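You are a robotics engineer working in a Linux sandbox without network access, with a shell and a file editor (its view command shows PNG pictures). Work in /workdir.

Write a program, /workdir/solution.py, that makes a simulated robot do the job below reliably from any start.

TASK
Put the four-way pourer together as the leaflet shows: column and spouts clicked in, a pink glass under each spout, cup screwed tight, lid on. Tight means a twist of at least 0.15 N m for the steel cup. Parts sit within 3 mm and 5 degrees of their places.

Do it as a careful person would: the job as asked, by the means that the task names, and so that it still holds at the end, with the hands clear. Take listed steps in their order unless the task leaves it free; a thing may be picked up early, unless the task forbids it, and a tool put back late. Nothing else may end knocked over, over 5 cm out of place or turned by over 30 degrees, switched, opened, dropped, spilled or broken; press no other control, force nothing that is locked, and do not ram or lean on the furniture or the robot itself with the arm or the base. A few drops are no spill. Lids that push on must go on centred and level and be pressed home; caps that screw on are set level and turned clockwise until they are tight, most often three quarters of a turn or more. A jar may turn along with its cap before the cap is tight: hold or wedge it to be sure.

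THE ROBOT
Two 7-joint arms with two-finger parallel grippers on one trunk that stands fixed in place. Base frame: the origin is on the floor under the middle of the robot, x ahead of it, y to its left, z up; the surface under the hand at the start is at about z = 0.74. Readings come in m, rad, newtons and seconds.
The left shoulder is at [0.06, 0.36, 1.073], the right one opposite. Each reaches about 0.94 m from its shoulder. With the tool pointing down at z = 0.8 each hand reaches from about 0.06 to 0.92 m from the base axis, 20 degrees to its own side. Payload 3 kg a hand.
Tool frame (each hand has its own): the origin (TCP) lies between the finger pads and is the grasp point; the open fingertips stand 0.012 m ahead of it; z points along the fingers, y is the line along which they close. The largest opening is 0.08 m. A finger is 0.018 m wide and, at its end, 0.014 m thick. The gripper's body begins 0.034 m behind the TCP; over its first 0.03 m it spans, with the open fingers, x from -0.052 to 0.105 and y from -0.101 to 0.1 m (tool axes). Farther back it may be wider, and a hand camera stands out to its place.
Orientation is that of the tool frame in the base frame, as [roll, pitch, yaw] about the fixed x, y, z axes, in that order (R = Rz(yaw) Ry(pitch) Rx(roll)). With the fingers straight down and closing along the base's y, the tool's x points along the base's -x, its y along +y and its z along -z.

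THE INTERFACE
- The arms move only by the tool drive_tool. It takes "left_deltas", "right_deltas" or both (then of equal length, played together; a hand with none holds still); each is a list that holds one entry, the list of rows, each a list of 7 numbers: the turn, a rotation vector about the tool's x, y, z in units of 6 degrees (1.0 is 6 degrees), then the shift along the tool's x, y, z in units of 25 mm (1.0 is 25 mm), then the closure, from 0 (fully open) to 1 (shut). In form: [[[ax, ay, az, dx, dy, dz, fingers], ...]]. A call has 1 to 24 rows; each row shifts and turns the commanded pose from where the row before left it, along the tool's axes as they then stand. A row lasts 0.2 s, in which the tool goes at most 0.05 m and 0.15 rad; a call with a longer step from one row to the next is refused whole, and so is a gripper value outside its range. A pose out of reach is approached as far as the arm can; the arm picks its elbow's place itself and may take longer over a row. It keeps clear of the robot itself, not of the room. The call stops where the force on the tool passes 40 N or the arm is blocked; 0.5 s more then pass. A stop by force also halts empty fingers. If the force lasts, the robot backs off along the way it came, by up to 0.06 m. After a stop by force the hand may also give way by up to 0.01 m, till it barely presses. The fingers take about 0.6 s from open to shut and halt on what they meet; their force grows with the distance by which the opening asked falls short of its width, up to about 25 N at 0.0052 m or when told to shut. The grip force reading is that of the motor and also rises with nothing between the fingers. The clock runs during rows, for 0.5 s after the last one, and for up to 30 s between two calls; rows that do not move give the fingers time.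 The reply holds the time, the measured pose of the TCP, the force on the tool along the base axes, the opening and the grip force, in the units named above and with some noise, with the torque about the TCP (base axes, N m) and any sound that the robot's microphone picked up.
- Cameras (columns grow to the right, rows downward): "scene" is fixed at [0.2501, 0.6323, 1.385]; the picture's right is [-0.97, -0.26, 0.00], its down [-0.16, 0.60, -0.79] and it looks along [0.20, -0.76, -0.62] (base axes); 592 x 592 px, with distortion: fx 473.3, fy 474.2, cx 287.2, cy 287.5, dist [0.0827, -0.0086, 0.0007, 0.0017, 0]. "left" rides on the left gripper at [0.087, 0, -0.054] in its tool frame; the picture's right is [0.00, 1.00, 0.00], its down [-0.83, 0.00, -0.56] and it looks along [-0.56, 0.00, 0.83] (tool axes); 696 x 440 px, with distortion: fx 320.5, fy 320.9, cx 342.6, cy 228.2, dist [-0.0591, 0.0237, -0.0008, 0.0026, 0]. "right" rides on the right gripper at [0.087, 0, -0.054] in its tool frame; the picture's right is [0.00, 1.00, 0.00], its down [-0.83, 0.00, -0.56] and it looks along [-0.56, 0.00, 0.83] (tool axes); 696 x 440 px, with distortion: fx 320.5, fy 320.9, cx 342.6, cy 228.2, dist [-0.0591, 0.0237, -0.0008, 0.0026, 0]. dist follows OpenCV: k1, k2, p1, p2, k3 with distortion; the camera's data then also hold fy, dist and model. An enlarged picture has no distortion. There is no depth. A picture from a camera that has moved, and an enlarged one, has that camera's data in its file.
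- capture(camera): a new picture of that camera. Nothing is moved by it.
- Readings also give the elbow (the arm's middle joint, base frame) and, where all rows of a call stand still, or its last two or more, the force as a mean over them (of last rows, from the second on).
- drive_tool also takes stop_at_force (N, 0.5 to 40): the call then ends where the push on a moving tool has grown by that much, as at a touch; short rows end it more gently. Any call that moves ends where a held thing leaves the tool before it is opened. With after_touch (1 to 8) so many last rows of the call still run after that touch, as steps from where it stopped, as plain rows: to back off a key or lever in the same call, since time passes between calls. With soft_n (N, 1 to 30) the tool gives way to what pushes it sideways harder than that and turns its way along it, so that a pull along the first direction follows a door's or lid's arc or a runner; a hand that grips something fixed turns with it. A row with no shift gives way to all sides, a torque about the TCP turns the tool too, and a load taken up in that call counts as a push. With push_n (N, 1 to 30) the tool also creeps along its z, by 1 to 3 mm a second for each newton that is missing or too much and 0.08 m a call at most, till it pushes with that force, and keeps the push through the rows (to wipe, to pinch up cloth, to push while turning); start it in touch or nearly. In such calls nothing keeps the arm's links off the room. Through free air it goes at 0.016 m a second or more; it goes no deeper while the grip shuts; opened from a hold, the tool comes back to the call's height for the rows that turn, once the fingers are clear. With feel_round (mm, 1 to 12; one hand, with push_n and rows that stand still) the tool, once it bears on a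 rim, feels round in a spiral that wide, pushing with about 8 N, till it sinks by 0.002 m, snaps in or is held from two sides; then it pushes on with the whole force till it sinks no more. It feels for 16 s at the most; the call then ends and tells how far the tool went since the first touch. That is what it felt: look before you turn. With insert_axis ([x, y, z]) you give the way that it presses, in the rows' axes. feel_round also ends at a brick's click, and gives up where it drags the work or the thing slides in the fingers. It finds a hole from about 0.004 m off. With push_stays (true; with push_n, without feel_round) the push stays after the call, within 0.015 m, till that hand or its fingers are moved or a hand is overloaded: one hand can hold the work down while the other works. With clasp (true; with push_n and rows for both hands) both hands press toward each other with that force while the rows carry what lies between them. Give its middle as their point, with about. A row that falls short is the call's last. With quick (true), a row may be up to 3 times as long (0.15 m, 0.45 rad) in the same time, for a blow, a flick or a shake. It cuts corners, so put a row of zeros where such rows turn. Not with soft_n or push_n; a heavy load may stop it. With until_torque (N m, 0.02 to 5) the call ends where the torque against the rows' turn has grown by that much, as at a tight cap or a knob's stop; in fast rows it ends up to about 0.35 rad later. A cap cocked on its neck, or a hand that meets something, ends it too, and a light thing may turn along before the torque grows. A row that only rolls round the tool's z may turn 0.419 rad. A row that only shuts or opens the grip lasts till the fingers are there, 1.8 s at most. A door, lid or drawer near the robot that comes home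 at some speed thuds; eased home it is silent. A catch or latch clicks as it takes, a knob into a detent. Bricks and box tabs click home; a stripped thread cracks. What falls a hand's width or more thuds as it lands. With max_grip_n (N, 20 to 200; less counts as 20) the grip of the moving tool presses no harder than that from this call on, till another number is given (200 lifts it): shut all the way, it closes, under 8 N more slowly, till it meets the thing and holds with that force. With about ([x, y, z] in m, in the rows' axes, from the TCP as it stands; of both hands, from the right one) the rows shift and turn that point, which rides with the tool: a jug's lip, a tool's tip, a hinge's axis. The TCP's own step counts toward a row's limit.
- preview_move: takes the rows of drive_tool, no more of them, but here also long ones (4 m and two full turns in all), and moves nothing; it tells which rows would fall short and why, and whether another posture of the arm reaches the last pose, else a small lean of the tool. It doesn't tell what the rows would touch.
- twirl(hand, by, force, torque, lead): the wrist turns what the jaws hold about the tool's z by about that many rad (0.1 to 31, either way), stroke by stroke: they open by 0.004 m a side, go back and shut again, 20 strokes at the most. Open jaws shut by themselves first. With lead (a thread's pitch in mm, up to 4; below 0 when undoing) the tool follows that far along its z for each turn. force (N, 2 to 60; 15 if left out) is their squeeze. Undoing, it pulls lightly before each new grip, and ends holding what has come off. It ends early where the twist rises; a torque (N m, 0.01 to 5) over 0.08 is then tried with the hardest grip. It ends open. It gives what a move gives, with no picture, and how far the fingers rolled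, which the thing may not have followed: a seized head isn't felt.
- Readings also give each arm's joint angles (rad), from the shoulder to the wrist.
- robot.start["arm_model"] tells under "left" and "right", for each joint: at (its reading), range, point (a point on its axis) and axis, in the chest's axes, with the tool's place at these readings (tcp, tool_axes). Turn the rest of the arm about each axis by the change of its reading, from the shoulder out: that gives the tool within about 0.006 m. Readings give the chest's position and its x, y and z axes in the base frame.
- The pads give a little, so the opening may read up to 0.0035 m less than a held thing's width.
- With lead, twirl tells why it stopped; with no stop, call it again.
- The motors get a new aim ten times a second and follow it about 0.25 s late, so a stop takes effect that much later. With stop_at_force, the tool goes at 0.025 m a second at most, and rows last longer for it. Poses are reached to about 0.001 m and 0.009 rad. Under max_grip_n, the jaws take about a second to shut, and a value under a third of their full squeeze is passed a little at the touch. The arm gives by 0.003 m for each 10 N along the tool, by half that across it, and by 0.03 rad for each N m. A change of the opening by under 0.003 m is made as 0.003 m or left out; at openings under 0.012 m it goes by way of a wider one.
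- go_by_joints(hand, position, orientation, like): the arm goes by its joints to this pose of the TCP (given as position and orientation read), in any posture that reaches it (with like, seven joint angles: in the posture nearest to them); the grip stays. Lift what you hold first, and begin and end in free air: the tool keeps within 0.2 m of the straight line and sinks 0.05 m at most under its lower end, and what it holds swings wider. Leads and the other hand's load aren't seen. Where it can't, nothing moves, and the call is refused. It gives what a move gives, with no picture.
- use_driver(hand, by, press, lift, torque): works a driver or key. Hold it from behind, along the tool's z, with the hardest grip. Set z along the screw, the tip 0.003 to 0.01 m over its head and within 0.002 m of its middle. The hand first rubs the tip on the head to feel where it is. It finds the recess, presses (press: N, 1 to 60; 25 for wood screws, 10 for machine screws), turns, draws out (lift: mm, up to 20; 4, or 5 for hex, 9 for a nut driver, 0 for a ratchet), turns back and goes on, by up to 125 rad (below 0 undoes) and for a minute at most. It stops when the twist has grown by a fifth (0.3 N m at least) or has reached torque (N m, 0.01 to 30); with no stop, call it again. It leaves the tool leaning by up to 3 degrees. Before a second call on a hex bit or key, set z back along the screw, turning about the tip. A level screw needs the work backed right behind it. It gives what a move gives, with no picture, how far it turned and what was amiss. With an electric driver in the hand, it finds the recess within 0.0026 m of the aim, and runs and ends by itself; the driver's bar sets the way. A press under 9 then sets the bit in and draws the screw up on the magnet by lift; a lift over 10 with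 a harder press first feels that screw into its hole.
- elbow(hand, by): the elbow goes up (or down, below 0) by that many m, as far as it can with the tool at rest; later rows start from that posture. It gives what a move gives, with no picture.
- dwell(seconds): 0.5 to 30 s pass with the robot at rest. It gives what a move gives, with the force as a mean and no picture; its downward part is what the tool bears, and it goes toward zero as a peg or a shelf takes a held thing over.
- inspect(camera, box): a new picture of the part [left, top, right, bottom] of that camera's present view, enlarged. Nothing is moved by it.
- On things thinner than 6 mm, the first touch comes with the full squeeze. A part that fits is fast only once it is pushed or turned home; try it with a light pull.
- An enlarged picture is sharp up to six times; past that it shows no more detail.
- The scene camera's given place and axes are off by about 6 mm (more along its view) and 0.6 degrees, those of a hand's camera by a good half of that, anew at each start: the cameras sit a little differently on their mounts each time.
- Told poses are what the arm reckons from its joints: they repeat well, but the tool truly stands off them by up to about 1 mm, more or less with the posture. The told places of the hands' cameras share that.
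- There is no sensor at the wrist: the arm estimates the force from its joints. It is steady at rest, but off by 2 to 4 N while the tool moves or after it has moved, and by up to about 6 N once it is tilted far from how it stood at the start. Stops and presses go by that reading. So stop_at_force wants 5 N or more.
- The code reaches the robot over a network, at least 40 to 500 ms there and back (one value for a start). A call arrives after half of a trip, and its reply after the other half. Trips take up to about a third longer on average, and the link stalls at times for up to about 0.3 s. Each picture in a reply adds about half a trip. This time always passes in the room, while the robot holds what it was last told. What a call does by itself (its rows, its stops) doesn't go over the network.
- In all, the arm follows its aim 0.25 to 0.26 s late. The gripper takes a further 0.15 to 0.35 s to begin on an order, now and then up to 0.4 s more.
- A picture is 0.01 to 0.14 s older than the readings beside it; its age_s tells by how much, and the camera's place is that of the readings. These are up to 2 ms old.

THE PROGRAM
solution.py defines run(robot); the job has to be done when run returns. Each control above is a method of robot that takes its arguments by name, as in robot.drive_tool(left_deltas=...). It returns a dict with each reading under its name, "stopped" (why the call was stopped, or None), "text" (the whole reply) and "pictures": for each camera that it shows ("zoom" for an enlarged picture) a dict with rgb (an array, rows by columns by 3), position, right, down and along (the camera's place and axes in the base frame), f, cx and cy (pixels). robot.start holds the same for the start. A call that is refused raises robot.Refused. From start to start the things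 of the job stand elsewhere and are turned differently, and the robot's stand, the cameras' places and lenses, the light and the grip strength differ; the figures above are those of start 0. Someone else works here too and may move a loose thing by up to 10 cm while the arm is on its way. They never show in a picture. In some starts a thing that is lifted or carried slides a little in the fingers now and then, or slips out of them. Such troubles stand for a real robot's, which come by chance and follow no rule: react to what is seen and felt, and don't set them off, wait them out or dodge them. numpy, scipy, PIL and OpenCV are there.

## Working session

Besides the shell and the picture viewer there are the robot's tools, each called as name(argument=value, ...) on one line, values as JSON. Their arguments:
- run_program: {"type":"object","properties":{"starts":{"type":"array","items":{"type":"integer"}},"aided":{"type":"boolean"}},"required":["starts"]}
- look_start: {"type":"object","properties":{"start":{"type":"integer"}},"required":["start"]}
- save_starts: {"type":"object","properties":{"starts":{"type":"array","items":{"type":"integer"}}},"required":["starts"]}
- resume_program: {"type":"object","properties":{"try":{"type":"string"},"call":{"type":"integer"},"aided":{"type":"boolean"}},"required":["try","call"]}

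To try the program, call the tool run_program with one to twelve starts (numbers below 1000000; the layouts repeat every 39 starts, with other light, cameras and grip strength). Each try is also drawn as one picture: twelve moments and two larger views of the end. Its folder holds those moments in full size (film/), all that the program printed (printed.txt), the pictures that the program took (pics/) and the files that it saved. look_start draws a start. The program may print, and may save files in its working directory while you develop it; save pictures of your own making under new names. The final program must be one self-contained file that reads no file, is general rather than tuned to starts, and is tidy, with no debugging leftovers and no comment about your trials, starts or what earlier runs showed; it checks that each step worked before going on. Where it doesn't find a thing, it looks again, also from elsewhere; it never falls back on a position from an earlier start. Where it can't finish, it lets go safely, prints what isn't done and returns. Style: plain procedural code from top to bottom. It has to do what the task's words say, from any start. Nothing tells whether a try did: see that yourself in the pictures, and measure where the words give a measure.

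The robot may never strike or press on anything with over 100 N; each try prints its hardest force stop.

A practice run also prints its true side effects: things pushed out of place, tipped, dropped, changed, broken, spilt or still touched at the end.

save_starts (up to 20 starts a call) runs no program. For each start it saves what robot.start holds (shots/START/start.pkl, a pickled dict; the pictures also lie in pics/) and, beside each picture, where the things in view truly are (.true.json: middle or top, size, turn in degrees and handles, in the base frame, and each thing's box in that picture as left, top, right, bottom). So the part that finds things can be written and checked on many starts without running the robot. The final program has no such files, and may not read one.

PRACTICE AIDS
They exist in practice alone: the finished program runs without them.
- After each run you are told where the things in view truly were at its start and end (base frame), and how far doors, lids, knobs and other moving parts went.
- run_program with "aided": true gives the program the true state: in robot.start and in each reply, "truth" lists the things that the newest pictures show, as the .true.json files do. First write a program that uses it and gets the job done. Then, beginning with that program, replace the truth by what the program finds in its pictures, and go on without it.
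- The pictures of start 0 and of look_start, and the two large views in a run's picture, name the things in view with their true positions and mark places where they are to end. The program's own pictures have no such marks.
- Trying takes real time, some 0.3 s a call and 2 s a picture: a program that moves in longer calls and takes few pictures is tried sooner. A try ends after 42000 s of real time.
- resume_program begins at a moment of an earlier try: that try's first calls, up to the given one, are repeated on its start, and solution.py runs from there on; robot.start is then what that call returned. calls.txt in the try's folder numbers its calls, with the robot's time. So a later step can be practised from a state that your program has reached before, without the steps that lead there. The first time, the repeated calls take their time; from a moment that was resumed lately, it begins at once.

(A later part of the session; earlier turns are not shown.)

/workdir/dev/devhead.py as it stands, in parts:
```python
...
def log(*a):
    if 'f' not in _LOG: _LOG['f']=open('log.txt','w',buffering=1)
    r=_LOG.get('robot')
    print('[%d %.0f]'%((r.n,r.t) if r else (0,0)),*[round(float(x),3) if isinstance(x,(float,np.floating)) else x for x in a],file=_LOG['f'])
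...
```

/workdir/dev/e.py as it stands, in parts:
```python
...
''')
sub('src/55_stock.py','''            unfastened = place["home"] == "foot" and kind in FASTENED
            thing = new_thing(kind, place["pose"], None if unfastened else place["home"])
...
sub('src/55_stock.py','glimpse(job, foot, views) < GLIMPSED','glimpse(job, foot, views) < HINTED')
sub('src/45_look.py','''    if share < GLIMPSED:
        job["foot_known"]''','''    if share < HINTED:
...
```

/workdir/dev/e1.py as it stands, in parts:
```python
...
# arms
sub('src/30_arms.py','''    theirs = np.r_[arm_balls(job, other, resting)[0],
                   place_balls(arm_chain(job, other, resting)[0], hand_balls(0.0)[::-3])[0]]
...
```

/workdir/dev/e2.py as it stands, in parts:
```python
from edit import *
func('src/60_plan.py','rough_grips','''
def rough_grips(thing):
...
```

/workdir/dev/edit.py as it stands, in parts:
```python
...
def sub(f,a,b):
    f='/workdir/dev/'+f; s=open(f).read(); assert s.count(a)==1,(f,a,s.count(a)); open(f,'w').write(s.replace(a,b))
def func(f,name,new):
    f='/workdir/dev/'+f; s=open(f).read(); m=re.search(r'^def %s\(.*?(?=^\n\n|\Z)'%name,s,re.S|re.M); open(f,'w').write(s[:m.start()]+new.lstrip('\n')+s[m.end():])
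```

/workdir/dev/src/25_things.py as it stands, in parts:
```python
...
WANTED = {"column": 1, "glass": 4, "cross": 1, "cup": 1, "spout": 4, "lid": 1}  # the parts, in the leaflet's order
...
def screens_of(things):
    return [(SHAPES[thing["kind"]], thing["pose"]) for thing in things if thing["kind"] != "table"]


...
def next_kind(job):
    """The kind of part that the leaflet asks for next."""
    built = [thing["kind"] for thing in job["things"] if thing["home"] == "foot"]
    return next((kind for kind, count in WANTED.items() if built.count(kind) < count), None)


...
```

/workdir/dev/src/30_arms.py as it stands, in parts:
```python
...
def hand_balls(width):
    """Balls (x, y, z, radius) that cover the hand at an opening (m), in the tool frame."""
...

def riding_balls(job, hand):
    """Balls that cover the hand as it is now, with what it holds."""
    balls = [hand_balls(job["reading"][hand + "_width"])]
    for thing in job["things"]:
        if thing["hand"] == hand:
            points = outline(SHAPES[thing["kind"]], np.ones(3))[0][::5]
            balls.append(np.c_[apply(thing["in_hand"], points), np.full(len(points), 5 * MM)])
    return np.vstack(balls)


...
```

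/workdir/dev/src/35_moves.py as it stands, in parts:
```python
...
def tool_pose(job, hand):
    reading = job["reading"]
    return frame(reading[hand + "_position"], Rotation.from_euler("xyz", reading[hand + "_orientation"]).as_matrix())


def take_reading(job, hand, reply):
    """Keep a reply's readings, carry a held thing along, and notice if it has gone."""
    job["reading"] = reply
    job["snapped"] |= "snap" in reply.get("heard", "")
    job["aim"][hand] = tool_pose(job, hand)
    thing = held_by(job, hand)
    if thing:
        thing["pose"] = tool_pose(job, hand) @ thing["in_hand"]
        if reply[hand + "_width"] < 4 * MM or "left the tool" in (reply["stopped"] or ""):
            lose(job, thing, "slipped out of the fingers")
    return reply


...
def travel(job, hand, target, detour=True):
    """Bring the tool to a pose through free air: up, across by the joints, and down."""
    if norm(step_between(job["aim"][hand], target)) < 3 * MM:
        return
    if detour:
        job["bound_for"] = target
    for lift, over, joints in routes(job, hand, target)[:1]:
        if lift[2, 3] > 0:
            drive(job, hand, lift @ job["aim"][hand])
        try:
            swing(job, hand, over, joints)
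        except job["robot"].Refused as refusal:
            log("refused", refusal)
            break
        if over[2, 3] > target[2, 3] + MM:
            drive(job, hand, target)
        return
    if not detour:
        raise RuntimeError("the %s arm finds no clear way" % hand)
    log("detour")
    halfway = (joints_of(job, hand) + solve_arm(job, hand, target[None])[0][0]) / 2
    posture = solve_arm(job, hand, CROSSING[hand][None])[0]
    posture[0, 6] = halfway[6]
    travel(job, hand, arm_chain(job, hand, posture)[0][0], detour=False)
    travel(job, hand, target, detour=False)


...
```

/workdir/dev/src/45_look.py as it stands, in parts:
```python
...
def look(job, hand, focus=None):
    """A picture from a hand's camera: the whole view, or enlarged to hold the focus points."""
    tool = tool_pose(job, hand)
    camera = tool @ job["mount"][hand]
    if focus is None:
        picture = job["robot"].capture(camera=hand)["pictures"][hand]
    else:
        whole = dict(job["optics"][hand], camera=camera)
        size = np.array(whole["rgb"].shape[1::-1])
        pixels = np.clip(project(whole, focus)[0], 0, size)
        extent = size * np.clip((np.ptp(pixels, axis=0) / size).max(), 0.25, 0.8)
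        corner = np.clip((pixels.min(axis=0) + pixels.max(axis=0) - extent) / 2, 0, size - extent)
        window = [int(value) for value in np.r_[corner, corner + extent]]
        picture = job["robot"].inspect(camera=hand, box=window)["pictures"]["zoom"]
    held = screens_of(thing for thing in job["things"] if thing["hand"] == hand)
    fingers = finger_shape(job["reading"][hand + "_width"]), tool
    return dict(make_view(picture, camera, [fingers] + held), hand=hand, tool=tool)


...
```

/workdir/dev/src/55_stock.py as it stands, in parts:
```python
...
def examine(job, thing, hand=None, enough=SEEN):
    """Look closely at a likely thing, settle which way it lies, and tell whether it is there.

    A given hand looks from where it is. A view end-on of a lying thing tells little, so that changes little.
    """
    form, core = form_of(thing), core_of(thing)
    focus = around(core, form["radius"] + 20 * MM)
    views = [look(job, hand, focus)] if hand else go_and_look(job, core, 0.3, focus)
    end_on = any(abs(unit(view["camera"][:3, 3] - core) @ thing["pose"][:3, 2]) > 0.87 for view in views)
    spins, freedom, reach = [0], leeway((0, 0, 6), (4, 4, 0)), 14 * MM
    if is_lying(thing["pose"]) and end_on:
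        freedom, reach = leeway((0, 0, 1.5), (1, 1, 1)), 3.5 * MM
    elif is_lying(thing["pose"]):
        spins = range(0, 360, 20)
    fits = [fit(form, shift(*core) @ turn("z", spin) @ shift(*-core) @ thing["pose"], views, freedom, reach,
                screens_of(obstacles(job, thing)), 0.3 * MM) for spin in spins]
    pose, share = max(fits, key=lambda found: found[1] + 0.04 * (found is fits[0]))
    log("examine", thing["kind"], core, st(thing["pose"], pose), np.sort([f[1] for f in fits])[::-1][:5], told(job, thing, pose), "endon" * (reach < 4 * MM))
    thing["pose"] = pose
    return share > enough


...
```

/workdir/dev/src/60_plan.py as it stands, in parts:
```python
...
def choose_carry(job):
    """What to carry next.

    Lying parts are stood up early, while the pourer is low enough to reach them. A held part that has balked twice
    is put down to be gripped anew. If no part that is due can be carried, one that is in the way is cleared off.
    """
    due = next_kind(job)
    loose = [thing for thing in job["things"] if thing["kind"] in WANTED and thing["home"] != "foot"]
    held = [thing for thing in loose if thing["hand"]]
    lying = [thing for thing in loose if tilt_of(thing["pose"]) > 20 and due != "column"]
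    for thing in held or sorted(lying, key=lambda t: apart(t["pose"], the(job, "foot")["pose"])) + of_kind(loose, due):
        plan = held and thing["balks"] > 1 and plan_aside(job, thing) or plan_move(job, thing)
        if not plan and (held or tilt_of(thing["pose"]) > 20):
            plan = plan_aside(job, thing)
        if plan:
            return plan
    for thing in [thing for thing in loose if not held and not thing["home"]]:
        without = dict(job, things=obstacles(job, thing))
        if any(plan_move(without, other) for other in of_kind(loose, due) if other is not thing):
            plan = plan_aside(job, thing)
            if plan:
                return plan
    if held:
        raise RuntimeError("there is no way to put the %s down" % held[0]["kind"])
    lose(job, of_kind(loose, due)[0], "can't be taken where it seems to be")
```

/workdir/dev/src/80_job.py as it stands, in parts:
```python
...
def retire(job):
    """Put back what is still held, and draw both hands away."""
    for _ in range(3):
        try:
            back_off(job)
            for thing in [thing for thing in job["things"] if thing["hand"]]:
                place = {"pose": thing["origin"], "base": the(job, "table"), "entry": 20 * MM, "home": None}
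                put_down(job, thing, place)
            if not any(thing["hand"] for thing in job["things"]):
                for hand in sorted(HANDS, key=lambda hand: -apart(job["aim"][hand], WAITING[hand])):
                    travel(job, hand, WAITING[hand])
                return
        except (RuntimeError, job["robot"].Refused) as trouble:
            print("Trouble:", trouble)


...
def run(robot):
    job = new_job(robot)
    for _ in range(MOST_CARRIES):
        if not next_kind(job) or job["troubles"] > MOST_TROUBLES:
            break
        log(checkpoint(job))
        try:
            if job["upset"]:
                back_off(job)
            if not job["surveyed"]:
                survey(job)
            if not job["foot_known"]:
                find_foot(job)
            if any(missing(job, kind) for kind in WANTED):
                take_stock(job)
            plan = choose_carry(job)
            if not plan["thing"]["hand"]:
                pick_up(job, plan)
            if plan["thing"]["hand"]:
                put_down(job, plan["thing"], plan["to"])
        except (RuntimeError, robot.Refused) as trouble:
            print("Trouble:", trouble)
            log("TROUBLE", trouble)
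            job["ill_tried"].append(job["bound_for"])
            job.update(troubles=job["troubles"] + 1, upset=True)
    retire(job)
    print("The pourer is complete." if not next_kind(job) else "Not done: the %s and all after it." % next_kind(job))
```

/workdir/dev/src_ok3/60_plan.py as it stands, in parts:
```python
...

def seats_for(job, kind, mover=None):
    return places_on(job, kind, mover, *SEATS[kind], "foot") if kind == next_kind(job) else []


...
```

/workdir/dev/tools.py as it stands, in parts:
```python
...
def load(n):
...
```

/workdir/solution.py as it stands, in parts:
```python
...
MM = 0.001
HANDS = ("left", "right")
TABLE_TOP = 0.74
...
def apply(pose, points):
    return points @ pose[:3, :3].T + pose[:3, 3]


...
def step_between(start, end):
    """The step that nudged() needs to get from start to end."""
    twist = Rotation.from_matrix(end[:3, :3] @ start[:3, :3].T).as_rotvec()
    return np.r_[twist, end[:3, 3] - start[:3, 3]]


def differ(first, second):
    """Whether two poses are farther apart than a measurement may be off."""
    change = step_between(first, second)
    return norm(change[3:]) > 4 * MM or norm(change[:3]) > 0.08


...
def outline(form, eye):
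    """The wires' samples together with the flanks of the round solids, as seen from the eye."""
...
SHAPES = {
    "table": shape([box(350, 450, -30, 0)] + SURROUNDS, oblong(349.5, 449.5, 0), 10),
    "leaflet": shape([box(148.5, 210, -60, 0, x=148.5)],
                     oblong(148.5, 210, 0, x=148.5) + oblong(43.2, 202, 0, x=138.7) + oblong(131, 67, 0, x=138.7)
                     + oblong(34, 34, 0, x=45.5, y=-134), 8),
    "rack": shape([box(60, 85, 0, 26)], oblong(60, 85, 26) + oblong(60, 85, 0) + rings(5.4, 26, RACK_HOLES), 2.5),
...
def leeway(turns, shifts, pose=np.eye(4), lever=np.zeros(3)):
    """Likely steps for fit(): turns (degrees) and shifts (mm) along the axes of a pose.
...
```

```bash
cd /workdir/dev && export OMP_NUM_THREADS=1; cat > slips.py <<'E'
import pickle,glob,sys,numpy as np,re
NAMES={'cross':'red cross piece','glass':'pink shot glass','lid':'red lid','column':'square column','spout':'spout','cup':'steel cup'}
for d in sorted(sum((glob.glob('/workdir/runs/%s_*'%r) for r in sys.argv[1:]),[])):
    L=open(d+'/log.txt').read(); ev=list(re.finditer(r'\[(\d+) (\d+)\] TROUBLE the (\w+) slipped',L))
    if not ev: continue
    f=open(d+'/rec.pkl','rb'); C=[]
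    while True:
        try: C.append(pickle.load(f))
        except EOFError: break
    for m in ev:
        pk=list(re.finditer(r'\[(\d+) (\d+)\] PICK (\w+) (\w+) \S+ (lean \d+)',L[:m.start()]))[-1]; h=pk[4]
        n=next(i for i in range(int(pk[1]),int(m[1])+1) if 'left the tool' in (C[i][2].get('stopped') or '') or i==int(m[1]))
        lf=list(re.finditer(r'\[(\d+) (\d+)\]\s+lifted',L[:m.start()]))[-1]
        P=lambda i:[np.array(t['centre']) for t in C[i][2].get('truth') or [] if t['name']==NAMES[m[3]]]
        tcp=np.array(C[n][2][h+'_position']); old=P(n-1); out=[]
        for i in range(n,n+3):
            out+=['%+.1fs %s'%(C[i][2].get('time',0)-C[n][2]['time'],np.rint((p-tcp)*1000).astype(int).tolist()) for p in P(i) if all(np.linalg.norm(p-o)>.004 for o in old)]; old+=P(i)
        print(d[14:],m[3],pk[5],C[n][0][:5],'%ds after lift'%(int(m[2])-int(lf[2])),'w%.0f'%(C[n][2][h+'_width']*1000),' | '.join(out))
E
python slips.py 017 021 023 026 029 030 032
```

```text
017_start0 spout lean 45 go_by 6s after lift w0 +0.0s [23, 107, -199] | +1.2s [69, 202, -202]
021_start0 cup lean 0 go_by 1s after lift w4 +0.0s [60, -94, -214]
023_start10 glass lean 0 go_by 3s after lift w0 +0.0s [72, -13, -145]
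023_start9 cup lean 0 drive 34s after lift w46 +0.0s [-1, -6, -72]
026_start22 cross lean 0 drive 2s after lift w0 +0.0s [8, -1, -99]
026_start24 glass lean 0 drive 31s after lift w10 
026_start25 spout lean 91 go_by 5s after lift w0 +0.0s [-70, -76, -54]
026_start27 cup lean 0 drive 8s after lift w2 
029_start31 lid lean 0 go_by 2s after lift w0 +0.0s [60, -130, -206]
029_start35 glass lean 20 go_by 2s after lift w0 +0.0s [-50, -70, -121]
030_start37 spout lean 45 drive 3s after lift w0 +0.0s [57, 25, -94]
032_start40 glass lean 0 go_by 5s after lift w0 +0.0s [61, 55, -83]
032_start49 spout lean 90 go_by 3s after lift w0 +0.0s [98, -108, -74] | +0.0s [-128, -151, -68] | +1.2s [335, -96, -97] | +1.2s [-424, -259, -826]
032_start77 glass lean 20 drive 2s after lift w35 +0.0s [37, 73, -118]
```

```bash
cd /workdir/dev && export OMP_NUM_THREADS=1; ./L 026_start27 'cup|TROUBLE' 180 | sed -n '/slipped/,$p' | head -40
```

```text
[391 728] TROUBLE the cup slipped out of the fingers
[412 765] glimpse cup None 0.393
[414 767] examine cup [0.63 -0.03 0.91] [0. 0. 0.56 0.25 0.16 0.] [0.48] ERR [0.3 -0.4 -3.7] tilt 0/0 
[414 767] PICK cup right 3.508 lean 0 tilt 0 0.056 [0.63 -0.03 0.91] to cross
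[418 773] examine cup [0.63 -0.03 0.91] [0. 0. -1.34 -0.83 2.42 0.] [0.34] ERR [-0.5 2. -3.7] tilt 0/0 
[418 773] TROUBLE the cup isn't where it was
[441 816] glimpse cup None 0.738
[444 821] examine cup [0.63 -0.03 0.91] [0. 0. 1.54 -0.87 -0.2 0.] [0.44] ERR [-0.8 -0.8 -3.7] tilt 0/0 
[444 821] PICK cup right 3.483 lean 0 tilt 0 0.056 [0.63 -0.03 0.91] to cross
[448 827] examine cup [0.63 -0.03 0.91] [0. 0. -0.41 -1.88 0.72 0.] [0.36] ERR [-2.7 -0.1 -3.7] tilt 0/0 
[448 827] TROUBLE the cup isn't where it was
[464 863] glimpse cup None 0.535
[466 865] examine cup [0.63 -0.03 0.91] [0. 0. -0.13 -0.6 0.67 0.] [0.48] ERR [-0.6 0.1 -3.7] tilt 0/0 
[466 865] PICK cup left 3.572 lean 0 tilt 0 0.056 [0.63 -0.03 0.91] to cross
[471 877] examine cup [0.63 -0.03 0.91] [0. 0. 0.43 4.54 -4.18 0.] [0.42] ERR [4. -4.1 -3.7] tilt 0/0 
[471 877] PICK cup right 3.547 lean 0 tilt 0 0.056 [0.64 -0.04 0.91] to cross
[476 887] examine cup [0.64 -0.04 0.91] [0. 0. -0.21 -2.12 4.97 0.] [0.38] ERR [1.9 0.9 -3.7] tilt 0/0 
[476 887] TROUBLE the cup isn't where it was
[495 925] glimpse cup None 0.525
[498 929] examine cup [0.63 -0.03 0.91] [0. 0. -0.3 0.49 0.24 0.] [0.46] ERR [0.5 -0.3 -3.7] tilt 0/0 
[498 929] PICK cup left 3.572 lean 0 tilt 0 0.056 [0.63 -0.03 0.91] to cross
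[502 938] examine cup [0.63 -0.03 0.91] [0. 0. 0.89 5.2 -1.08 0.] [0.37] ERR [5.7 -1.4 -3.7] tilt 0/0 
[502 938] TROUBLE the cup isn't where it was
[521 975] glimpse cup None 0.58
[524 980] examine cup [0.63 -0.03 0.91] [0. 0. -0.06 0.25 0.14 0.] [0.46] ERR [0.3 -0.4 -3.7] tilt 0/0 
[524 980] PICK cup left 3.613 lean 0 tilt 0 0.056 [0.63 -0.03 0.91] to cross
[528 990] examine cup [0.63 -0.03 0.91] [0. 0. 1.04 -0.03 -5.75 0.] [0.43] ERR [0.3 -6.2 -3.7] tilt 0/0 
[528 990] PICK cup left 3.563 lean 0 tilt 0 0.056 [0.63 -0.04 0.91] to cross
[533 996] examine cup [0.63 -0.04 0.91] [0. 0. -0.56 -2.11 0.69 0.] [0.43] ERR [-1.9 -5.5 -3.7] tilt 0/0 
[538 1005] PUT cup cross tilt 0 [0.63 -0.03 0.86]
[544 1010] refit cup 0.401 [0.19 -0.32 0. -1.36 4.84 2.98] 0.762
[544 1010] PUT cup cross tilt 0 [0.63 -0.03 0.86]
[652 1320] PICK lid right 5.033 lean 0 tilt 0 0.015 [0.68 -0.28 0.74] to cup
[662 1337] PUT lid cup tilt 0 [0.63 -0.03 0.92]
[667 1342] PUT lid cup tilt 1 [0.63 -0.03 0.92]
[673 1349] seen cup [0. 0. 0. 1.22 0.37 0.37] 0.69 ERR [-0.3 0. 0.1] tilt 0/0
```

```bash
cd /workdir/dev && export OMP_NUM_THREADS=1; grep -n 'held_by\|thing\["hand"\] == hand\|if thing\["hand"\]\]\|any(thing\["hand"\]' src/*.py | cut -c1-170; cat > /tmp/e3.py <<'E'
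import sys; sys.path.insert(0,'/workdir/dev')
from edit import *
func('src/25_things.py','held_by','''
def held_by(job, *hands):
    return [thing for thing in job["things"] if thing["hand"] in hands]
''')
func('src/25_things.py','next_kind','''
def still_to_do(job):
    """The kinds of part that aren't all built in yet, in the leaflet's order."""
    built = [thing["kind"] for thing in job["things"] if thing["home"] == "foot"]
    return [kind for kind, count in WANTED.items() if built.count(kind) < count]
''')
sub('src/52_places.py','''if kind == next_kind(job) else []''','''if kind in still_to_do(job)[:1] else []''')
sub('src/52_places.py','''def seats_for(job, kind, mover=None):
''','''def seats_for(job, kind, mover=None):
    """The free places in the pourer for a kind of part, if its turn has come."""
''')
sub('src/60_plan.py','''    due = next_kind(job)
''','''    due, held = still_to_do(job)[0], held_by(job, *HANDS)
''')
sub('src/60_plan.py','''    held = [thing for thing in loose if thing["hand"]]
''','')
func('src/30_arms.py','riding_balls','''
def riding_balls(job, hand):
    """Balls that cover the hand as it is now, with what it holds."""
    balls = [hand_balls(job["reading"][hand + "_width"])]
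    for thing in held_by(job, hand):
        points = outline(SHAPES[thing["kind"]], np.ones(3))[0][::5]
        balls.append(np.c_[apply(thing["in_hand"], points), np.full(len(points), 5 * MM)])
    return np.vstack(balls)
''')
sub('src/35_moves.py','''    thing = held_by(job, hand)
    if thing:
        thing["pose"] = tool_pose(job, hand) @ thing["in_hand"]
        if reply[hand + "_width"] < 4 * MM''','''    for thing in held_by(job, *HANDS):
        thing["pose"] = tool_pose(job, thing["hand"]) @ thing["in_hand"]
        if reply[thing["hand"] + "_width"] < 4 * MM''')
sub('src/35_moves.py','''    if norm(step_between(job["aim"][hand], target)) < 3 * MM:''','''    if not differ(job["aim"][hand], target):''')
sub('src/45_look.py','''    held = screens_of(thing for thing in job["things"] if thing["hand"] == hand)
''','')
sub('src/45_look.py','''[fingers] + held)''','''[fingers] + screens_of(held_by(job, hand)))''')
sub('src/55_stock.py','''    spins, freedom, reach = [0], leeway((0, 0, 6), (4, 4, 0)), 14 * MM
''','''    perched = not thing["home"] and thing["pose"][2, 3] > TABLE_TOP + 0.1
    spins, freedom, reach = [0], leeway((0, 0, 6), (4, 4, 2 if perched else 0)), 14 * MM
''')
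sub('src/80_job.py','''            for thing in [thing for thing in job["things"] if thing["hand"]]:''','''            for thing in held_by(job, *HANDS):''')
sub('src/80_job.py','''            if not any(thing["hand"] for thing in job["things"]):''','''            if not held_by(job, *HANDS):''')
sub('src/80_job.py','''        if not next_kind(job) or''','''        if not still_to_do(job) or''')
sub('src/80_job.py','''    print("The pourer is complete." if not next_kind(job) else "Not done: the %s and all after it." % next_kind(job))''','''    print("Not done, still to be fitted: " + ", ".join(still_to_do(job)) if still_to_do(job) else "The pourer is done.")''')
E
python /tmp/e3.py; sed -i 's/The pourer is complete\./The pourer is done./' t20.py; grep -l next_kind *.py; ./build.sh final; python lint.py; awk 'length>120{print FNR": "$0}' ../solution.py; python t20.py 12 "[0,37]"; ./build.sh
```

```text
src/25_things.py:57:def held_by(job, hand):
src/25_things.py:58:    return next((thing for thing in job["things"] if thing["hand"] == hand), None)
src/30_arms.py:103:        if thing["hand"] == hand:
src/35_moves.py:20:    thing = held_by(job, hand)
src/35_moves.py:94:    cruise = max(tops) + SAG if tops and not held_by(job, hand) else 0
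src/45_look.py:23:    held = screens_of(thing for thing in job["things"] if thing["hand"] == hand)
src/45_look.py:58:            + 2 * out_of_sight(job, hand, tools, point, things) + 2 * bool(held_by(job, hand)) \
src/60_plan.py:156:    held = [thing for thing in loose if thing["hand"]]
src/80_job.py:9:        if not held_by(job, hand):
src/80_job.py:21:            for thing in [thing for thing in job["things"] if thing["hand"]]:
src/80_job.py:24:            if not any(thing["hand"] for thing in job["things"]):
e1.py
t32.py
1629 ../solution.py
UNDEFINED retire trouble
UNDEFINED run trouble
unused {'run'}
blank 0
0 27s 340 21 spR>ta26R spR>ta30R spR>ra14 
37 37s 318 20 spR>ra16 spR>ra17 cuR>ta23R 
1718 ../solution.py
```

run_program(starts=[78,80,82,84,85,86,87,89,90,91,92,93], aided=true)

```text
start 78: the program ran to its end; ended at 1007 s after 507 calls; force stops 0; side effects: none; picture: runs/033_start78/film.png
truly, at the start (base frame, m): pourer foot middle [0.584, -0.07, 0.761], turned 15.0 degrees; red cross piece middle [0.607, 0.174, 0.746], turned -151.0 degrees; pink shot glass middle [0.326, -0.118, 0.772], turned -65.0 degrees; pink shot glass middle [0.386, -0.28, 0.772], turned -47.0 degrees; pink shot glass middle [0.47, -0.305, 0.772], turned 6.0 degrees; pink shot glass middle [0.336, -0.441, 0.772], turned -22.0 degrees; red lid middle [0.557, -0.433, 0.754], turned -83.0 degrees; square column middle [0.443, 0.086, 0.801], turned -90.0 degrees; spout middle [0.391, -0.04, 0.749], turned 118.0 degrees; spout middle [0.328, 0.033, 0.749], turned 118.0 degrees; spout middle [0.33, -0.194, 0.749], turned 174.0 degrees; spout middle [0.436, 0.186, 0.749], turned 92.0 degrees; steel cup middle [0.554, -0.294, 0.768], turned 119.0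 degrees; shot glass middle [0.803, -0.354, 0.772], turned 90.0 degrees; shot glass middle [0.803, -0.416, 0.772], turned 127.0 degrees; shot glass middle [0.803, -0.478, 0.772], turned 164.0 degrees
truly, at the end (base frame, m): pourer foot middle [0.584, -0.07, 0.761], turned 15.0 degrees; red cross piece middle [0.585, -0.07, 0.856], turned 105.0 degrees; pink shot glass middle [0.569, -0.013, 0.786], turned 39.0 degrees; pink shot glass middle [0.528, -0.085, 0.786], turned 142.0 degrees; pink shot glass middle [0.642, -0.053, 0.786], turned 65.0 degrees; pink shot glass middle [0.6, -0.127, 0.786], turned -76.0 degrees; red lid middle [0.585, -0.069, 0.938], turned -42.0 degrees; square column middle [0.584, -0.07, 0.818], turned -165.0 degrees; spout middle [0.569, -0.012, 0.861], turned -49.0 degrees; spout middle [0.6, -0.128, 0.861], turned 24.0 degrees; spout middle [0.527, -0.086, 0.861], turned 43.0 degrees; spout middle [0.643, -0.054, 0.861], turned -36.0 degrees; steel cup middle [0.584, -0.07, 0.897], turned -63.0 degrees
Trouble: the glass isn't where it was
The pourer is done.

start 80: the program ran to its end; ended at 1130 s after 538 calls; force stops 0; side effects: none; picture: runs/033_start80/film.png
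truly, at the start (base frame, m): pourer foot middle [0.591, -0.078, 0.761], turned -88.0 degrees; red cross piece middle [0.62, 0.28, 0.746], turned -81.0 degrees; pink shot glass middle [0.442, -0.046, 0.772], turned -167.0 degrees; pink shot glass middle [0.414, -0.356, 0.772], turned -42.0 degrees; pink shot glass middle [0.593, -0.445, 0.772], turned -128.0 degrees; pink shot glass middle [0.531, -0.367, 0.772], turned 92.0 degrees; red lid middle [0.721, -0.265, 0.754], turned 20.0 degrees; square column middle [0.493, 0.186, 0.801], turned -90.0 degrees; spout middle [0.469, 0.331, 0.749], turned 62.0 degrees; spout middle [0.615, 0.126, 0.749], turned -158.0 degrees; spout middle [0.349, -0.151, 0.749], turned 154.0 degrees; spout middle [0.407, 0.031, 0.749], turned -165.0 degrees; steel cup middle [0.585, -0.268, 0.768], turned 175.0 degrees; pourer leaflet middle [0.84, 0.061, 0.873], turned -85.0 degrees
truly, at the end (base frame, m): pourer foot middle [0.591, -0.078, 0.761], turned -88.0 degrees; red cross piece middle [0.591, -0.077, 0.856], turned -177.0 degrees; pink shot glass middle [0.532, -0.079, 0.786], turned 56.0 degrees; pink shot glass middle [0.594, -0.138, 0.786], turned -86.0 degrees; pink shot glass middle [0.652, -0.076, 0.786], turned -15.0 degrees; pink shot glass middle [0.59, -0.018, 0.786], turned -154.0 degrees; red lid middle [0.591, -0.077, 0.938], turned 23.0 degrees; square column middle [0.591, -0.078, 0.818], turned -178.0 degrees; spout middle [0.594, -0.137, 0.861], turned -78.0 degrees; spout middle [0.589, -0.017, 0.861], turned 84.0 degrees; spout middle [0.531, -0.08, 0.861], turned -100.0 degrees; spout middle [0.651, -0.074, 0.861], turned 65.0 degrees; steel cup middle [0.591, -0.078, 0.897], turned 178.0 degrees
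Trouble: the glass slipped out of the fingers
Trouble: the glass slipped out of the fingers
The pourer is done.

start 82: the program ran to its end; ended at 913 s after 482 calls; force stops 0; side effects: none; picture: runs/033_start82/film.png
truly, at the start (base frame, m): pourer foot middle [0.45, -0.146, 0.761], turned 152.0 degrees; red cross piece middle [0.643, 0.095, 0.746], turned -96.0 degrees; pink shot glass middle [0.371, -0.366, 0.772], turned 166.0 degrees; pink shot glass middle [0.313, -0.471, 0.772], turned 81.0 degrees; pink shot glass middle [0.551, -0.453, 0.772], turned 179.0 degrees; pink shot glass middle [0.504, -0.355, 0.772], turned -51.0 degrees; red lid middle [0.711, -0.319, 0.754], turned 2.0 degrees; square column middle [0.443, 0.136, 0.801], turned -90.0 degrees; spout middle [0.311, 0.019, 0.749], turned -147.0 degrees; spout middle [0.53, 0.21, 0.749], turned -123.0 degrees; spout middle [0.376, 0.008, 0.749], turned 85.0 degrees; spout middle [0.614, -0.06, 0.749], turned 47.0 degrees; steel cup middle [0.618, -0.29, 0.768], turned -87.0 degrees; pourer leaflet middle [0.857, 0.007, 0.873], turned -94.0 degrees; shot glass middle [0.803, -0.304, 0.772], turned 90.0 degrees
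truly, at the end (base frame, m): pourer foot middle [0.45, -0.146, 0.761], turned 152.0 degrees; red cross piece middle [0.45, -0.146, 0.856], turned -28.0 degrees; pink shot glass middle [0.396, -0.118, 0.786], turned -19.0 degrees; pink shot glass middle [0.503, -0.174, 0.786], turned 30.0 degrees; pink shot glass middle [0.477, -0.093, 0.786], turned -52.0 degrees; pink shot glass middle [0.422, -0.197, 0.786], turned -146.0 degrees; red lid middle [0.45, -0.146, 0.938], turned 90.0 degrees; square column middle [0.45, -0.146, 0.818], turned -118.0 degrees; spout middle [0.503, -0.174, 0.861], turned -36.0 degrees; spout middle [0.422, -0.199, 0.861], turned 116.0 degrees; spout middle [0.478, -0.093, 0.861], turned -132.0 degrees; spout middle [0.397, -0.118, 0.861], turned -63.0 degrees; steel cup middle [0.45, -0.146, 0.897], turned 6.0 degrees
The pourer is done.

start 84: the program ran to its end; ended at 936 s after 498 calls; force stops 0; side effects: none; picture: runs/033_start84/film.png
truly, at the start (base frame, m): pourer foot middle [0.61, -0.109, 0.761], turned -155.0 degrees; red cross piece middle [0.672, 0.112, 0.746], turned 92.0 degrees; pink shot glass middle [0.578, -0.476, 0.772], turned 75.0 degrees; pink shot glass middle [0.414, -0.075, 0.772], turned -180.0 degrees; pink shot glass middle [0.581, -0.406, 0.772], turned 85.0 degrees; pink shot glass middle [0.436, -0.269, 0.772], turned 83.0 degrees; red lid middle [0.588, -0.281, 0.754], turned 178.0 degrees; square column middle [0.493, 0.136, 0.801], turned -90.0 degrees; spout middle [0.377, 0.202, 0.749], turned -100.0 degrees; spout middle [0.558, 0.142, 0.749], turned 176.0 degrees; spout middle [0.459, 0.269, 0.749], turned 107.0 degrees; spout middle [0.39, 0.284, 0.749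], turned 69.0 degrees; steel cup middle [0.455, -0.39, 0.768], turned -80.0 degrees; shot glass middle [0.853, -0.428, 0.772], turned 164.0 degrees; shot glass middle [0.853, -0.366, 0.772], turned 127.0 degrees; shot glass middle [0.853, -0.49, 0.772], turned -159.0 degrees
truly, at the end (base frame, m): pourer foot middle [0.61, -0.109, 0.761], turned -155.0 degrees; red cross piece middle [0.61, -0.109, 0.856], turned 115.0 degrees; pink shot glass middle [0.557, -0.134, 0.786], turned 146.0 degrees; pink shot glass middle [0.586, -0.056, 0.786], turned -66.0 degrees; pink shot glass middle [0.665, -0.084, 0.786], turned -2.0 degrees; pink shot glass middle [0.636, -0.165, 0.786], turned 17.0 degrees; red lid middle [0.61, -0.109, 0.938], turned -91.0 degrees; square column middle [0.61, -0.109, 0.818], turned -155.0 degrees; spout middle [0.665, -0.084, 0.861], turned -157.0 degrees; spout middle [0.635, -0.164, 0.861], turned -7.0 degrees; spout middle [0.585, -0.055, 0.861], turned 67.0 degrees; spout middle [0.556, -0.134, 0.861], turned -147.0 degrees; steel cup middle [0.61, -0.109, 0.897], turned -99.0 degrees
The pourer is done.

start 85: the program ran to its end; ended at 872 s after 469 calls; force stops 0; side effects: none; picture: runs/033_start85/film.png
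truly, at the start (base frame, m): pourer foot middle [0.672, -0.171, 0.761], turned 89.0 degrees; red cross piece middle [0.758, 0.236, 0.746], turned -167.0 degrees; pink shot glass middle [0.512, -0.148, 0.772], turned 159.0 degrees; pink shot glass middle [0.513, -0.409, 0.772], turned 30.0 degrees; pink shot glass middle [0.488, 0.007, 0.772], turned 160.0 degrees; pink shot glass middle [0.819, -0.148, 0.772], turned -72.0 degrees; red lid middle [0.839, -0.345, 0.754], turned 167.0 degrees; square column middle [0.593, 0.186, 0.801], turned -90.0 degrees; spout middle [0.788, 0.099, 0.749], turned 148.0 degrees; spout middle [0.673, 0.082, 0.749], turned -144.0 degrees; spout middle [0.49, 0.285, 0.749], turned 37.0 degrees; spout middle [0.728, 0.007, 0.749], turned -13.0 degrees; steel cup middle [0.75, -0.386, 0.768], turned -86.0 degrees
truly, at the end (base frame, m): pourer foot middle [0.672, -0.171, 0.761], turned 89.0 degrees; red cross piece middle [0.672, -0.171, 0.856], turned 179.0 degrees; pink shot glass middle [0.614, -0.17, 0.786], turned -136.0 degrees; pink shot glass middle [0.732, -0.172, 0.786], turned 74.0 degrees; pink shot glass middle [0.674, -0.111, 0.786], turned 113.0 degrees; pink shot glass middle [0.671, -0.23, 0.786], turned 40.0 degrees; red lid middle [0.672, -0.171, 0.938], turned -172.0 degrees; square column middle [0.672, -0.171, 0.818], turned 179.0 degrees; spout middle [0.612, -0.169, 0.861], turned 164.0 degrees; spout middle [0.67, -0.231, 0.861], turned -173.0 degrees; spout middle [0.732, -0.172, 0.861], turned -38.0 degrees; spout middle [0.673, -0.111, 0.861], turned -79.0 degrees; steel cup middle [0.672, -0.171, 0.897], turned -163.0 degrees
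The pourer is done.

start 86: the program ran to its end; ended at 1084 s after 516 calls; force stops 0; side effects: none; picture: runs/033_start86/film.png
truly, at the start (base frame, m): pourer foot middle [0.531, -0.08, 0.761], turned -86.0 degrees; red cross piece middle [0.523, 0.212, 0.746], turned -8.0 degrees; pink shot glass middle [0.335, -0.14, 0.772], turned -78.0 degrees; pink shot glass middle [0.366, -0.413, 0.772], turned -12.0 degrees; pink shot glass middle [0.284, -0.431, 0.772], turned 143.0 degrees; pink shot glass middle [0.298, -0.216, 0.772], turned -156.0 degrees; red lid middle [0.516, -0.43, 0.754], turned 65.0 degrees; square column middle [0.393, 0.186, 0.801], turned -90.0 degrees; spout middle [0.272, 0.288, 0.749], turned -175.0 degrees; spout middle [0.39, -0.034, 0.749], turned 145.0 degrees; spout middle [0.323, 0.293, 0.749], turned -160.0 degrees; spout middle [0.303, -0.059, 0.749], turned -116.0 degrees; steel cup middle [0.512, -0.276, 0.768], turned -161.0 degrees; pourer leaflet middle [0.792, 0.117, 0.873], turned -89.0 degrees; shot glass middle [0.753, -0.254, 0.772], turned 90.0 degrees; shot glass middle [0.815, -0.254, 0.772], turned -122.0 degrees
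truly, at the end (base frame, m): pourer foot middle [0.53, -0.08, 0.761], turned -86.0 degrees; red cross piece middle [0.53, -0.08, 0.856], turned -86.0 degrees; pink shot glass middle [0.472, -0.083, 0.786], turned 127.0 degrees; pink shot glass middle [0.534, -0.139, 0.786], turned -122.0 degrees; pink shot glass middle [0.591, -0.076, 0.786], turned 122.0 degrees; pink shot glass middle [0.527, -0.019, 0.786], turned -108.0 degrees; red lid middle [0.53, -0.08, 0.938], turned -173.0 degrees; square column middle [0.53, -0.08, 0.818], turned -176.0 degrees; spout middle [0.534, -0.14, 0.861], turned 64.0 degrees; spout middle [0.526, -0.02, 0.861], turned 53.0 degrees; spout middle [0.59, -0.076, 0.861], turned 108.0 degrees; spout middle [0.47, -0.084, 0.861], turned -162.0 degrees; steel cup middle [0.53, -0.08, 0.897], turned 130.0 degrees
Trouble: the glass isn't where it was
The pourer is done.

start 87: the program ran to its end; ended at 965 s after 475 calls; force stops 0; side effects: none; picture: runs/033_start87/film.png
truly, at the start (base frame, m): pourer foot middle [0.593, -0.054, 0.761], turned 54.0 degrees; red cross piece middle [0.693, 0.166, 0.746], turned -90.0 degrees; pink shot glass middle [0.478, -0.307, 0.772], turned 170.0 degrees; pink shot glass middle [0.785, -0.279, 0.772], turned 30.0 degrees; pink shot glass middle [0.48, -0.412, 0.772], turned -55.0 degrees; pink shot glass middle [0.76, -0.397, 0.772], turned 71.0 degrees; red lid middle [0.554, -0.231, 0.754], turned -174.0 degrees; square column middle [0.543, 0.186, 0.801], turned -90.0 degrees; spout middle [0.584, 0.126, 0.749], turned -173.0 degrees; spout middle [0.477, 0.319, 0.749], turned -162.0 degrees; spout middle [0.58, 0.325, 0.749], turned -159.0 degrees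; spout middle [0.742, 0.283, 0.749], turned 111.0 degrees; steel cup middle [0.637, -0.321, 0.768], turned -18.0 degrees; shot glass middle [0.903, -0.378, 0.772], turned 164.0 degrees; shot glass middle [0.903, -0.316, 0.772], turned 127.0 degrees; shot glass middle [0.903, -0.44, 0.772], turned -159.0 degrees
truly, at the end (base frame, m): pourer foot middle [0.593, -0.054, 0.761], turned 54.0 degrees; red cross piece middle [0.594, -0.054, 0.856], turned -126.0 degrees; pink shot glass middle [0.628, -0.005, 0.786], turned 155.0 degrees; pink shot glass middle [0.642, -0.088, 0.786], turned -165.0 degrees; pink shot glass middle [0.545, -0.019, 0.786], turned 155.0 degrees; pink shot glass middle [0.559, -0.101, 0.786], turned 79.0 degrees; red lid middle [0.594, -0.054, 0.938], turned 150.0 degrees; square column middle [0.593, -0.054, 0.818], turned -127.0 degrees; spout middle [0.629, -0.006, 0.861], turned -73.0 degrees; spout middle [0.558, -0.102, 0.861], turned 44.0 degrees; spout middle [0.642, -0.089, 0.861], turned 64.0 degrees; spout middle [0.545, -0.018, 0.861], turned -46.0 degrees; steel cup middle [0.593, -0.054, 0.897], turned -71.0 degrees
The pourer is done.

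start 89: the program ran to its end; ended at 872 s after 431 calls; force stops 0; side effects: none; picture: runs/033_start89/film.png
truly, at the start (base frame, m): pourer foot middle [0.49, -0.063, 0.761], turned -55.0 degrees; red cross piece middle [0.602, 0.254, 0.746], turned -91.0 degrees; pink shot glass middle [0.369, -0.237, 0.772], turned 114.0 degrees; pink shot glass middle [0.568, -0.268, 0.772], turned 44.0 degrees; pink shot glass middle [0.677, -0.239, 0.772], turned -145.0 degrees; pink shot glass middle [0.481, -0.24, 0.772], turned -168.0 degrees; red lid middle [0.712, -0.349, 0.754], turned -131.0 degrees; square column middle [0.443, 0.186, 0.801], turned -90.0 degrees; spout middle [0.429, 0.316, 0.749], turned 96.0 degrees; spout middle [0.501, 0.166, 0.749], turned 80.0 degrees; spout middle [0.317, 0.254, 0.749], turned 165.0 degrees; spout middle [0.321, 0.08, 0.749], turned 95.0 degrees; steel cup middle [0.456, -0.442, 0.768], turned -83.0 degrees; pourer leaflet middle [0.832, 0.085, 0.873], turned -97.0 degrees
truly, at the end (base frame, m): pourer foot middle [0.491, -0.063, 0.761], turned -55.0 degrees; red cross piece middle [0.491, -0.063, 0.856], turned -146.0 degrees; pink shot glass middle [0.525, -0.111, 0.786], turned 13.0 degrees; pink shot glass middle [0.457, -0.014, 0.786], turned 32.0 degrees; pink shot glass middle [0.541, -0.029, 0.786], turned 159.0 degrees; pink shot glass middle [0.442, -0.098, 0.786], turned 136.0 degrees; red lid middle [0.491, -0.063, 0.938], turned -95.0 degrees; square column middle [0.491, -0.063, 0.818], turned -145.0 degrees; spout middle [0.54, -0.029, 0.861], turned -178.0 degrees; spout middle [0.524, -0.113, 0.861], turned -64.0 degrees; spout middle [0.441, -0.097, 0.861], turned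 -176.0 degrees; spout middle [0.457, -0.013, 0.861], turned 110.0 degrees; steel cup middle [0.491, -0.063, 0.897], turned -98.0 degrees
The pourer is done.

start 90: the program ran to its end; ended at 947 s after 516 calls; force stops 0; side effects: none; picture: runs/033_start90/film.png
truly, at the start (base frame, m): pourer foot middle [0.661, -0.065, 0.761], turned 90.0 degrees; red cross piece middle [0.642, 0.2, 0.746], turned 93.0 degrees; pink shot glass middle [0.414, -0.142, 0.772], turned 4.0 degrees; pink shot glass middle [0.397, -0.024, 0.772], turned 136.0 degrees; pink shot glass middle [0.429, -0.403, 0.772], turned 124.0 degrees; pink shot glass middle [0.705, -0.346, 0.772], turned -58.0 degrees; red lid middle [0.449, -0.255, 0.754], turned 40.0 degrees; square column middle [0.493, 0.186, 0.801], turned -90.0 degrees; spout middle [0.479, -0.012, 0.749], turned -36.0 degrees; spout middle [0.695, 0.087, 0.749], turned 159.0 degrees; spout middle [0.624, 0.08, 0.749], turned -106.0 degrees; spout middle [0.491, -0.082, 0.749], turned -136.0 degrees; steel cup middle [0.583, -0.263, 0.768], turned -89.0 degrees; pourer leaflet middle [0.889, 0.05, 0.873], turned -86.0 degrees
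truly, at the end (base frame, m): pourer foot middle [0.661, -0.065, 0.761], turned 90.0 degrees; red cross piece middle [0.661, -0.065, 0.856], turned 89.0 degrees; pink shot glass middle [0.661, -0.007, 0.786], turned 115.0 degrees; pink shot glass middle [0.661, -0.123, 0.786], turned 22.0 degrees; pink shot glass middle [0.603, -0.065, 0.786], turned -57.0 degrees; pink shot glass middle [0.722, -0.066, 0.786], turned -37.0 degrees; red lid middle [0.661, -0.065, 0.938], turned 44.0 degrees; square column middle [0.661, -0.065, 0.818], turned -90.0 degrees; spout middle [0.721, -0.066, 0.861], turned -96.0 degrees; spout middle [0.662, -0.005, 0.861], turned -14.0 degrees; spout middle [0.66, -0.125, 0.861], turned 34.0 degrees; spout middle [0.601, -0.064, 0.861], turned -168.0 degrees; steel cup middle [0.661, -0.065, 0.897], turned -21.0 degrees
The pourer is done.

start 91: the program ran to its end; ended at 984 s after 483 calls; force stops 0; side effects: none; picture: runs/033_start91/film.png
truly, at the start (base frame, m): pourer foot middle [0.686, -0.106, 0.761], turned -176.0 degrees; red cross piece middle [0.705, 0.197, 0.746], turned -88.0 degrees; pink shot glass middle [0.686, -0.378, 0.772], turned -123.0 degrees; pink shot glass middle [0.524, -0.103, 0.772], turned -25.0 degrees; pink shot glass middle [0.434, -0.35, 0.772], turned 163.0 degrees; pink shot glass middle [0.687, -0.274, 0.772], turned 81.0 degrees; red lid middle [0.478, -0.439, 0.754], turned -152.0 degrees; square column middle [0.543, 0.186, 0.801], turned -90.0 degrees; spout middle [0.51, 0.021, 0.749], turned -128.0 degrees; spout middle [0.543, 0.309, 0.749], turned 167.0 degrees; spout middle [0.588, 0.125, 0.749], turned 165.0 degrees; spout middle [0.534, -0.039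, 0.749], turned 123.0 degrees; steel cup middle [0.48, -0.253, 0.768], turned 141.0 degrees; pourer leaflet middle [0.912, 0.105, 0.873], turned -85.0 degrees
truly, at the end (base frame, m): pourer foot middle [0.683, -0.107, 0.761], turned -175.0 degrees; red cross piece middle [0.682, -0.107, 0.856], turned -83.0 degrees; pink shot glass middle [0.743, -0.102, 0.786], turned -96.0 degrees; pink shot glass middle [0.678, -0.049, 0.786], turned 25.0 degrees; pink shot glass middle [0.689, -0.168, 0.786], turned 77.0 degrees; pink shot glass middle [0.625, -0.113, 0.786], turned 42.0 degrees; red lid middle [0.683, -0.106, 0.938], turned 110.0 degrees; square column middle [0.683, -0.107, 0.818], turned -175.0 degrees; spout middle [0.623, -0.114, 0.861], turned 178.0 degrees; spout middle [0.69, -0.166, 0.861], turned 88.0 degrees; spout middle [0.742, -0.099, 0.861], turned -142.0 degrees; spout middle [0.675, -0.047, 0.861], turned -96.0 degrees; steel cup middle [0.683, -0.107, 0.897], turned -3.0 degrees
The pourer is done.

start 92: the program ran to its end; ended at 1051 s after 573 calls; force stops 0; side effects: none; picture: runs/033_start92/film.png
truly, at the start (base frame, m): pourer foot middle [0.393, -0.115, 0.761], turned -129.0 degrees; red cross piece middle [0.582, 0.137, 0.746], turned -94.0 degrees; pink shot glass middle [0.423, -0.513, 0.772], turned 178.0 degrees; pink shot glass middle [0.614, -0.507, 0.772], turned 174.0 degrees; pink shot glass middle [0.628, -0.367, 0.772], turned 34.0 degrees; pink shot glass middle [0.632, -0.158, 0.772], turned -93.0 degrees; red lid middle [0.402, -0.296, 0.754], turned 73.0 degrees; square column middle [0.393, 0.136, 0.801], turned -90.0 degrees; spout middle [0.295, 0.27, 0.749], turned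 66.0 degrees; spout middle [0.494, 0.252, 0.749], turned 143.0 degrees; spout middle [0.39, 0.233, 0.749], turned 95.0 degrees; spout middle [0.621, -0.04, 0.749], turned 169.0 degrees; steel cup middle [0.318, -0.421, 0.767], turned -168.0 degrees; pourer leaflet middle [0.785, -0.04, 0.873], turned -88.0 degrees
truly, at the end (base frame, m): pourer foot middle [0.393, -0.115, 0.761], turned -129.0 degrees; red cross piece middle [0.393, -0.116, 0.856], turned -39.0 degrees; pink shot glass middle [0.438, -0.152, 0.786], turned 47.0 degrees; pink shot glass middle [0.355, -0.162, 0.786], turned 112.0 degrees; pink shot glass middle [0.347, -0.078, 0.786], turned 176.0 degrees; pink shot glass middle [0.43, -0.069, 0.786], turned -42.0 degrees; red lid middle [0.393, -0.115, 0.938], turned 82.0 degrees; square column middle [0.393, -0.115, 0.818], turned -129.0 degrees; spout middle [0.431, -0.069, 0.861], turned 42.0 degrees; spout middle [0.356, -0.162, 0.861], turned -81.0 degrees; spout middle [0.347, -0.078, 0.861], turned 120.0 degrees; spout middle [0.44, -0.153, 0.861], turned 62.0 degrees; steel cup middle [0.393, -0.115, 0.897], turned 39.0 degrees
Trouble: the spout isn't where it was
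The pourer is done.

start 93: the program ran to its end; ended at 806 s after 436 calls; force stops 0; side effects: none; picture: runs/033_start93/film.png
truly, at the start (base frame, m): pourer foot middle [0.638, -0.202, 0.761], turned -87.0 degrees; red cross piece middle [0.662, 0.122, 0.746], turned -6.0 degrees; pink shot glass middle [0.386, -0.42, 0.772], turned -20.0 degrees; pink shot glass middle [0.427, -0.22, 0.772], turned -106.0 degrees; pink shot glass middle [0.397, -0.507, 0.772], turned 7.0 degrees; pink shot glass middle [0.54, -0.54, 0.772], turned 111.0 degrees; red lid middle [0.702, -0.39, 0.754], turned -121.0 degrees; square column middle [0.493, 0.086, 0.801], turned -90.0 degrees; spout middle [0.483, -0.134, 0.749], turned 156.0 degrees; spout middle [0.406, -0.084, 0.749], turned -170.0 degrees; spout middle [0.591, -0.071, 0.749], turned -150.0 degrees; spout middle [0.708, -0.052, 0.749], turned -169.0 degrees; steel cup middle [0.638, -0.501, 0.768], turned -80.0 degrees; pourer leaflet middle [0.898, -0.08, 0.873], turned -87.0 degrees
truly, at the end (base frame, m): pourer foot middle [0.639, -0.202, 0.761], turned -87.0 degrees; red cross piece middle [0.662, 0.122, 0.746], turned -6.0 degrees; pink shot glass middle [0.386, -0.42, 0.772], turned -20.0 degrees; pink shot glass middle [0.427, -0.22, 0.772], turned -106.0 degrees; pink shot glass middle [0.397, -0.507, 0.772], turned 7.0 degrees; pink shot glass middle [0.54, -0.54, 0.772], turned 111.0 degrees; red lid middle [0.702, -0.39, 0.754], turned -121.0 degrees; square column middle [0.639, -0.202, 0.818], turned -177.0 degrees; spout middle [0.483, -0.134, 0.749], turned 156.0 degrees; spout middle [0.406, -0.084, 0.749], turned -170.0 degrees; spout middle [0.613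, -0.032, 0.749], turned 112.0 degrees; spout middle [0.676, -0.052, 0.758], turned 89.0 degrees; steel cup middle [0.638, -0.501, 0.768], turned -80.0 degrees
Trouble: the spout slipped out of the fingers
Trouble: the spout has something in the hand's way
Trouble: the spout has something in the hand's way
Trouble: the spout has something in the hand's way
Trouble: the spout has something in the hand's way
Trouble: the spout has something in the hand's way
Trouble: the spout has something in the hand's way
Trouble: the spout has something in the hand's way
Trouble: the spout has something in the hand's way
Trouble: the spout has something in the hand's way
Trouble: the spout has something in the hand's way
Not done, still to be fitted: glass, cross, cup, spout, lid
```

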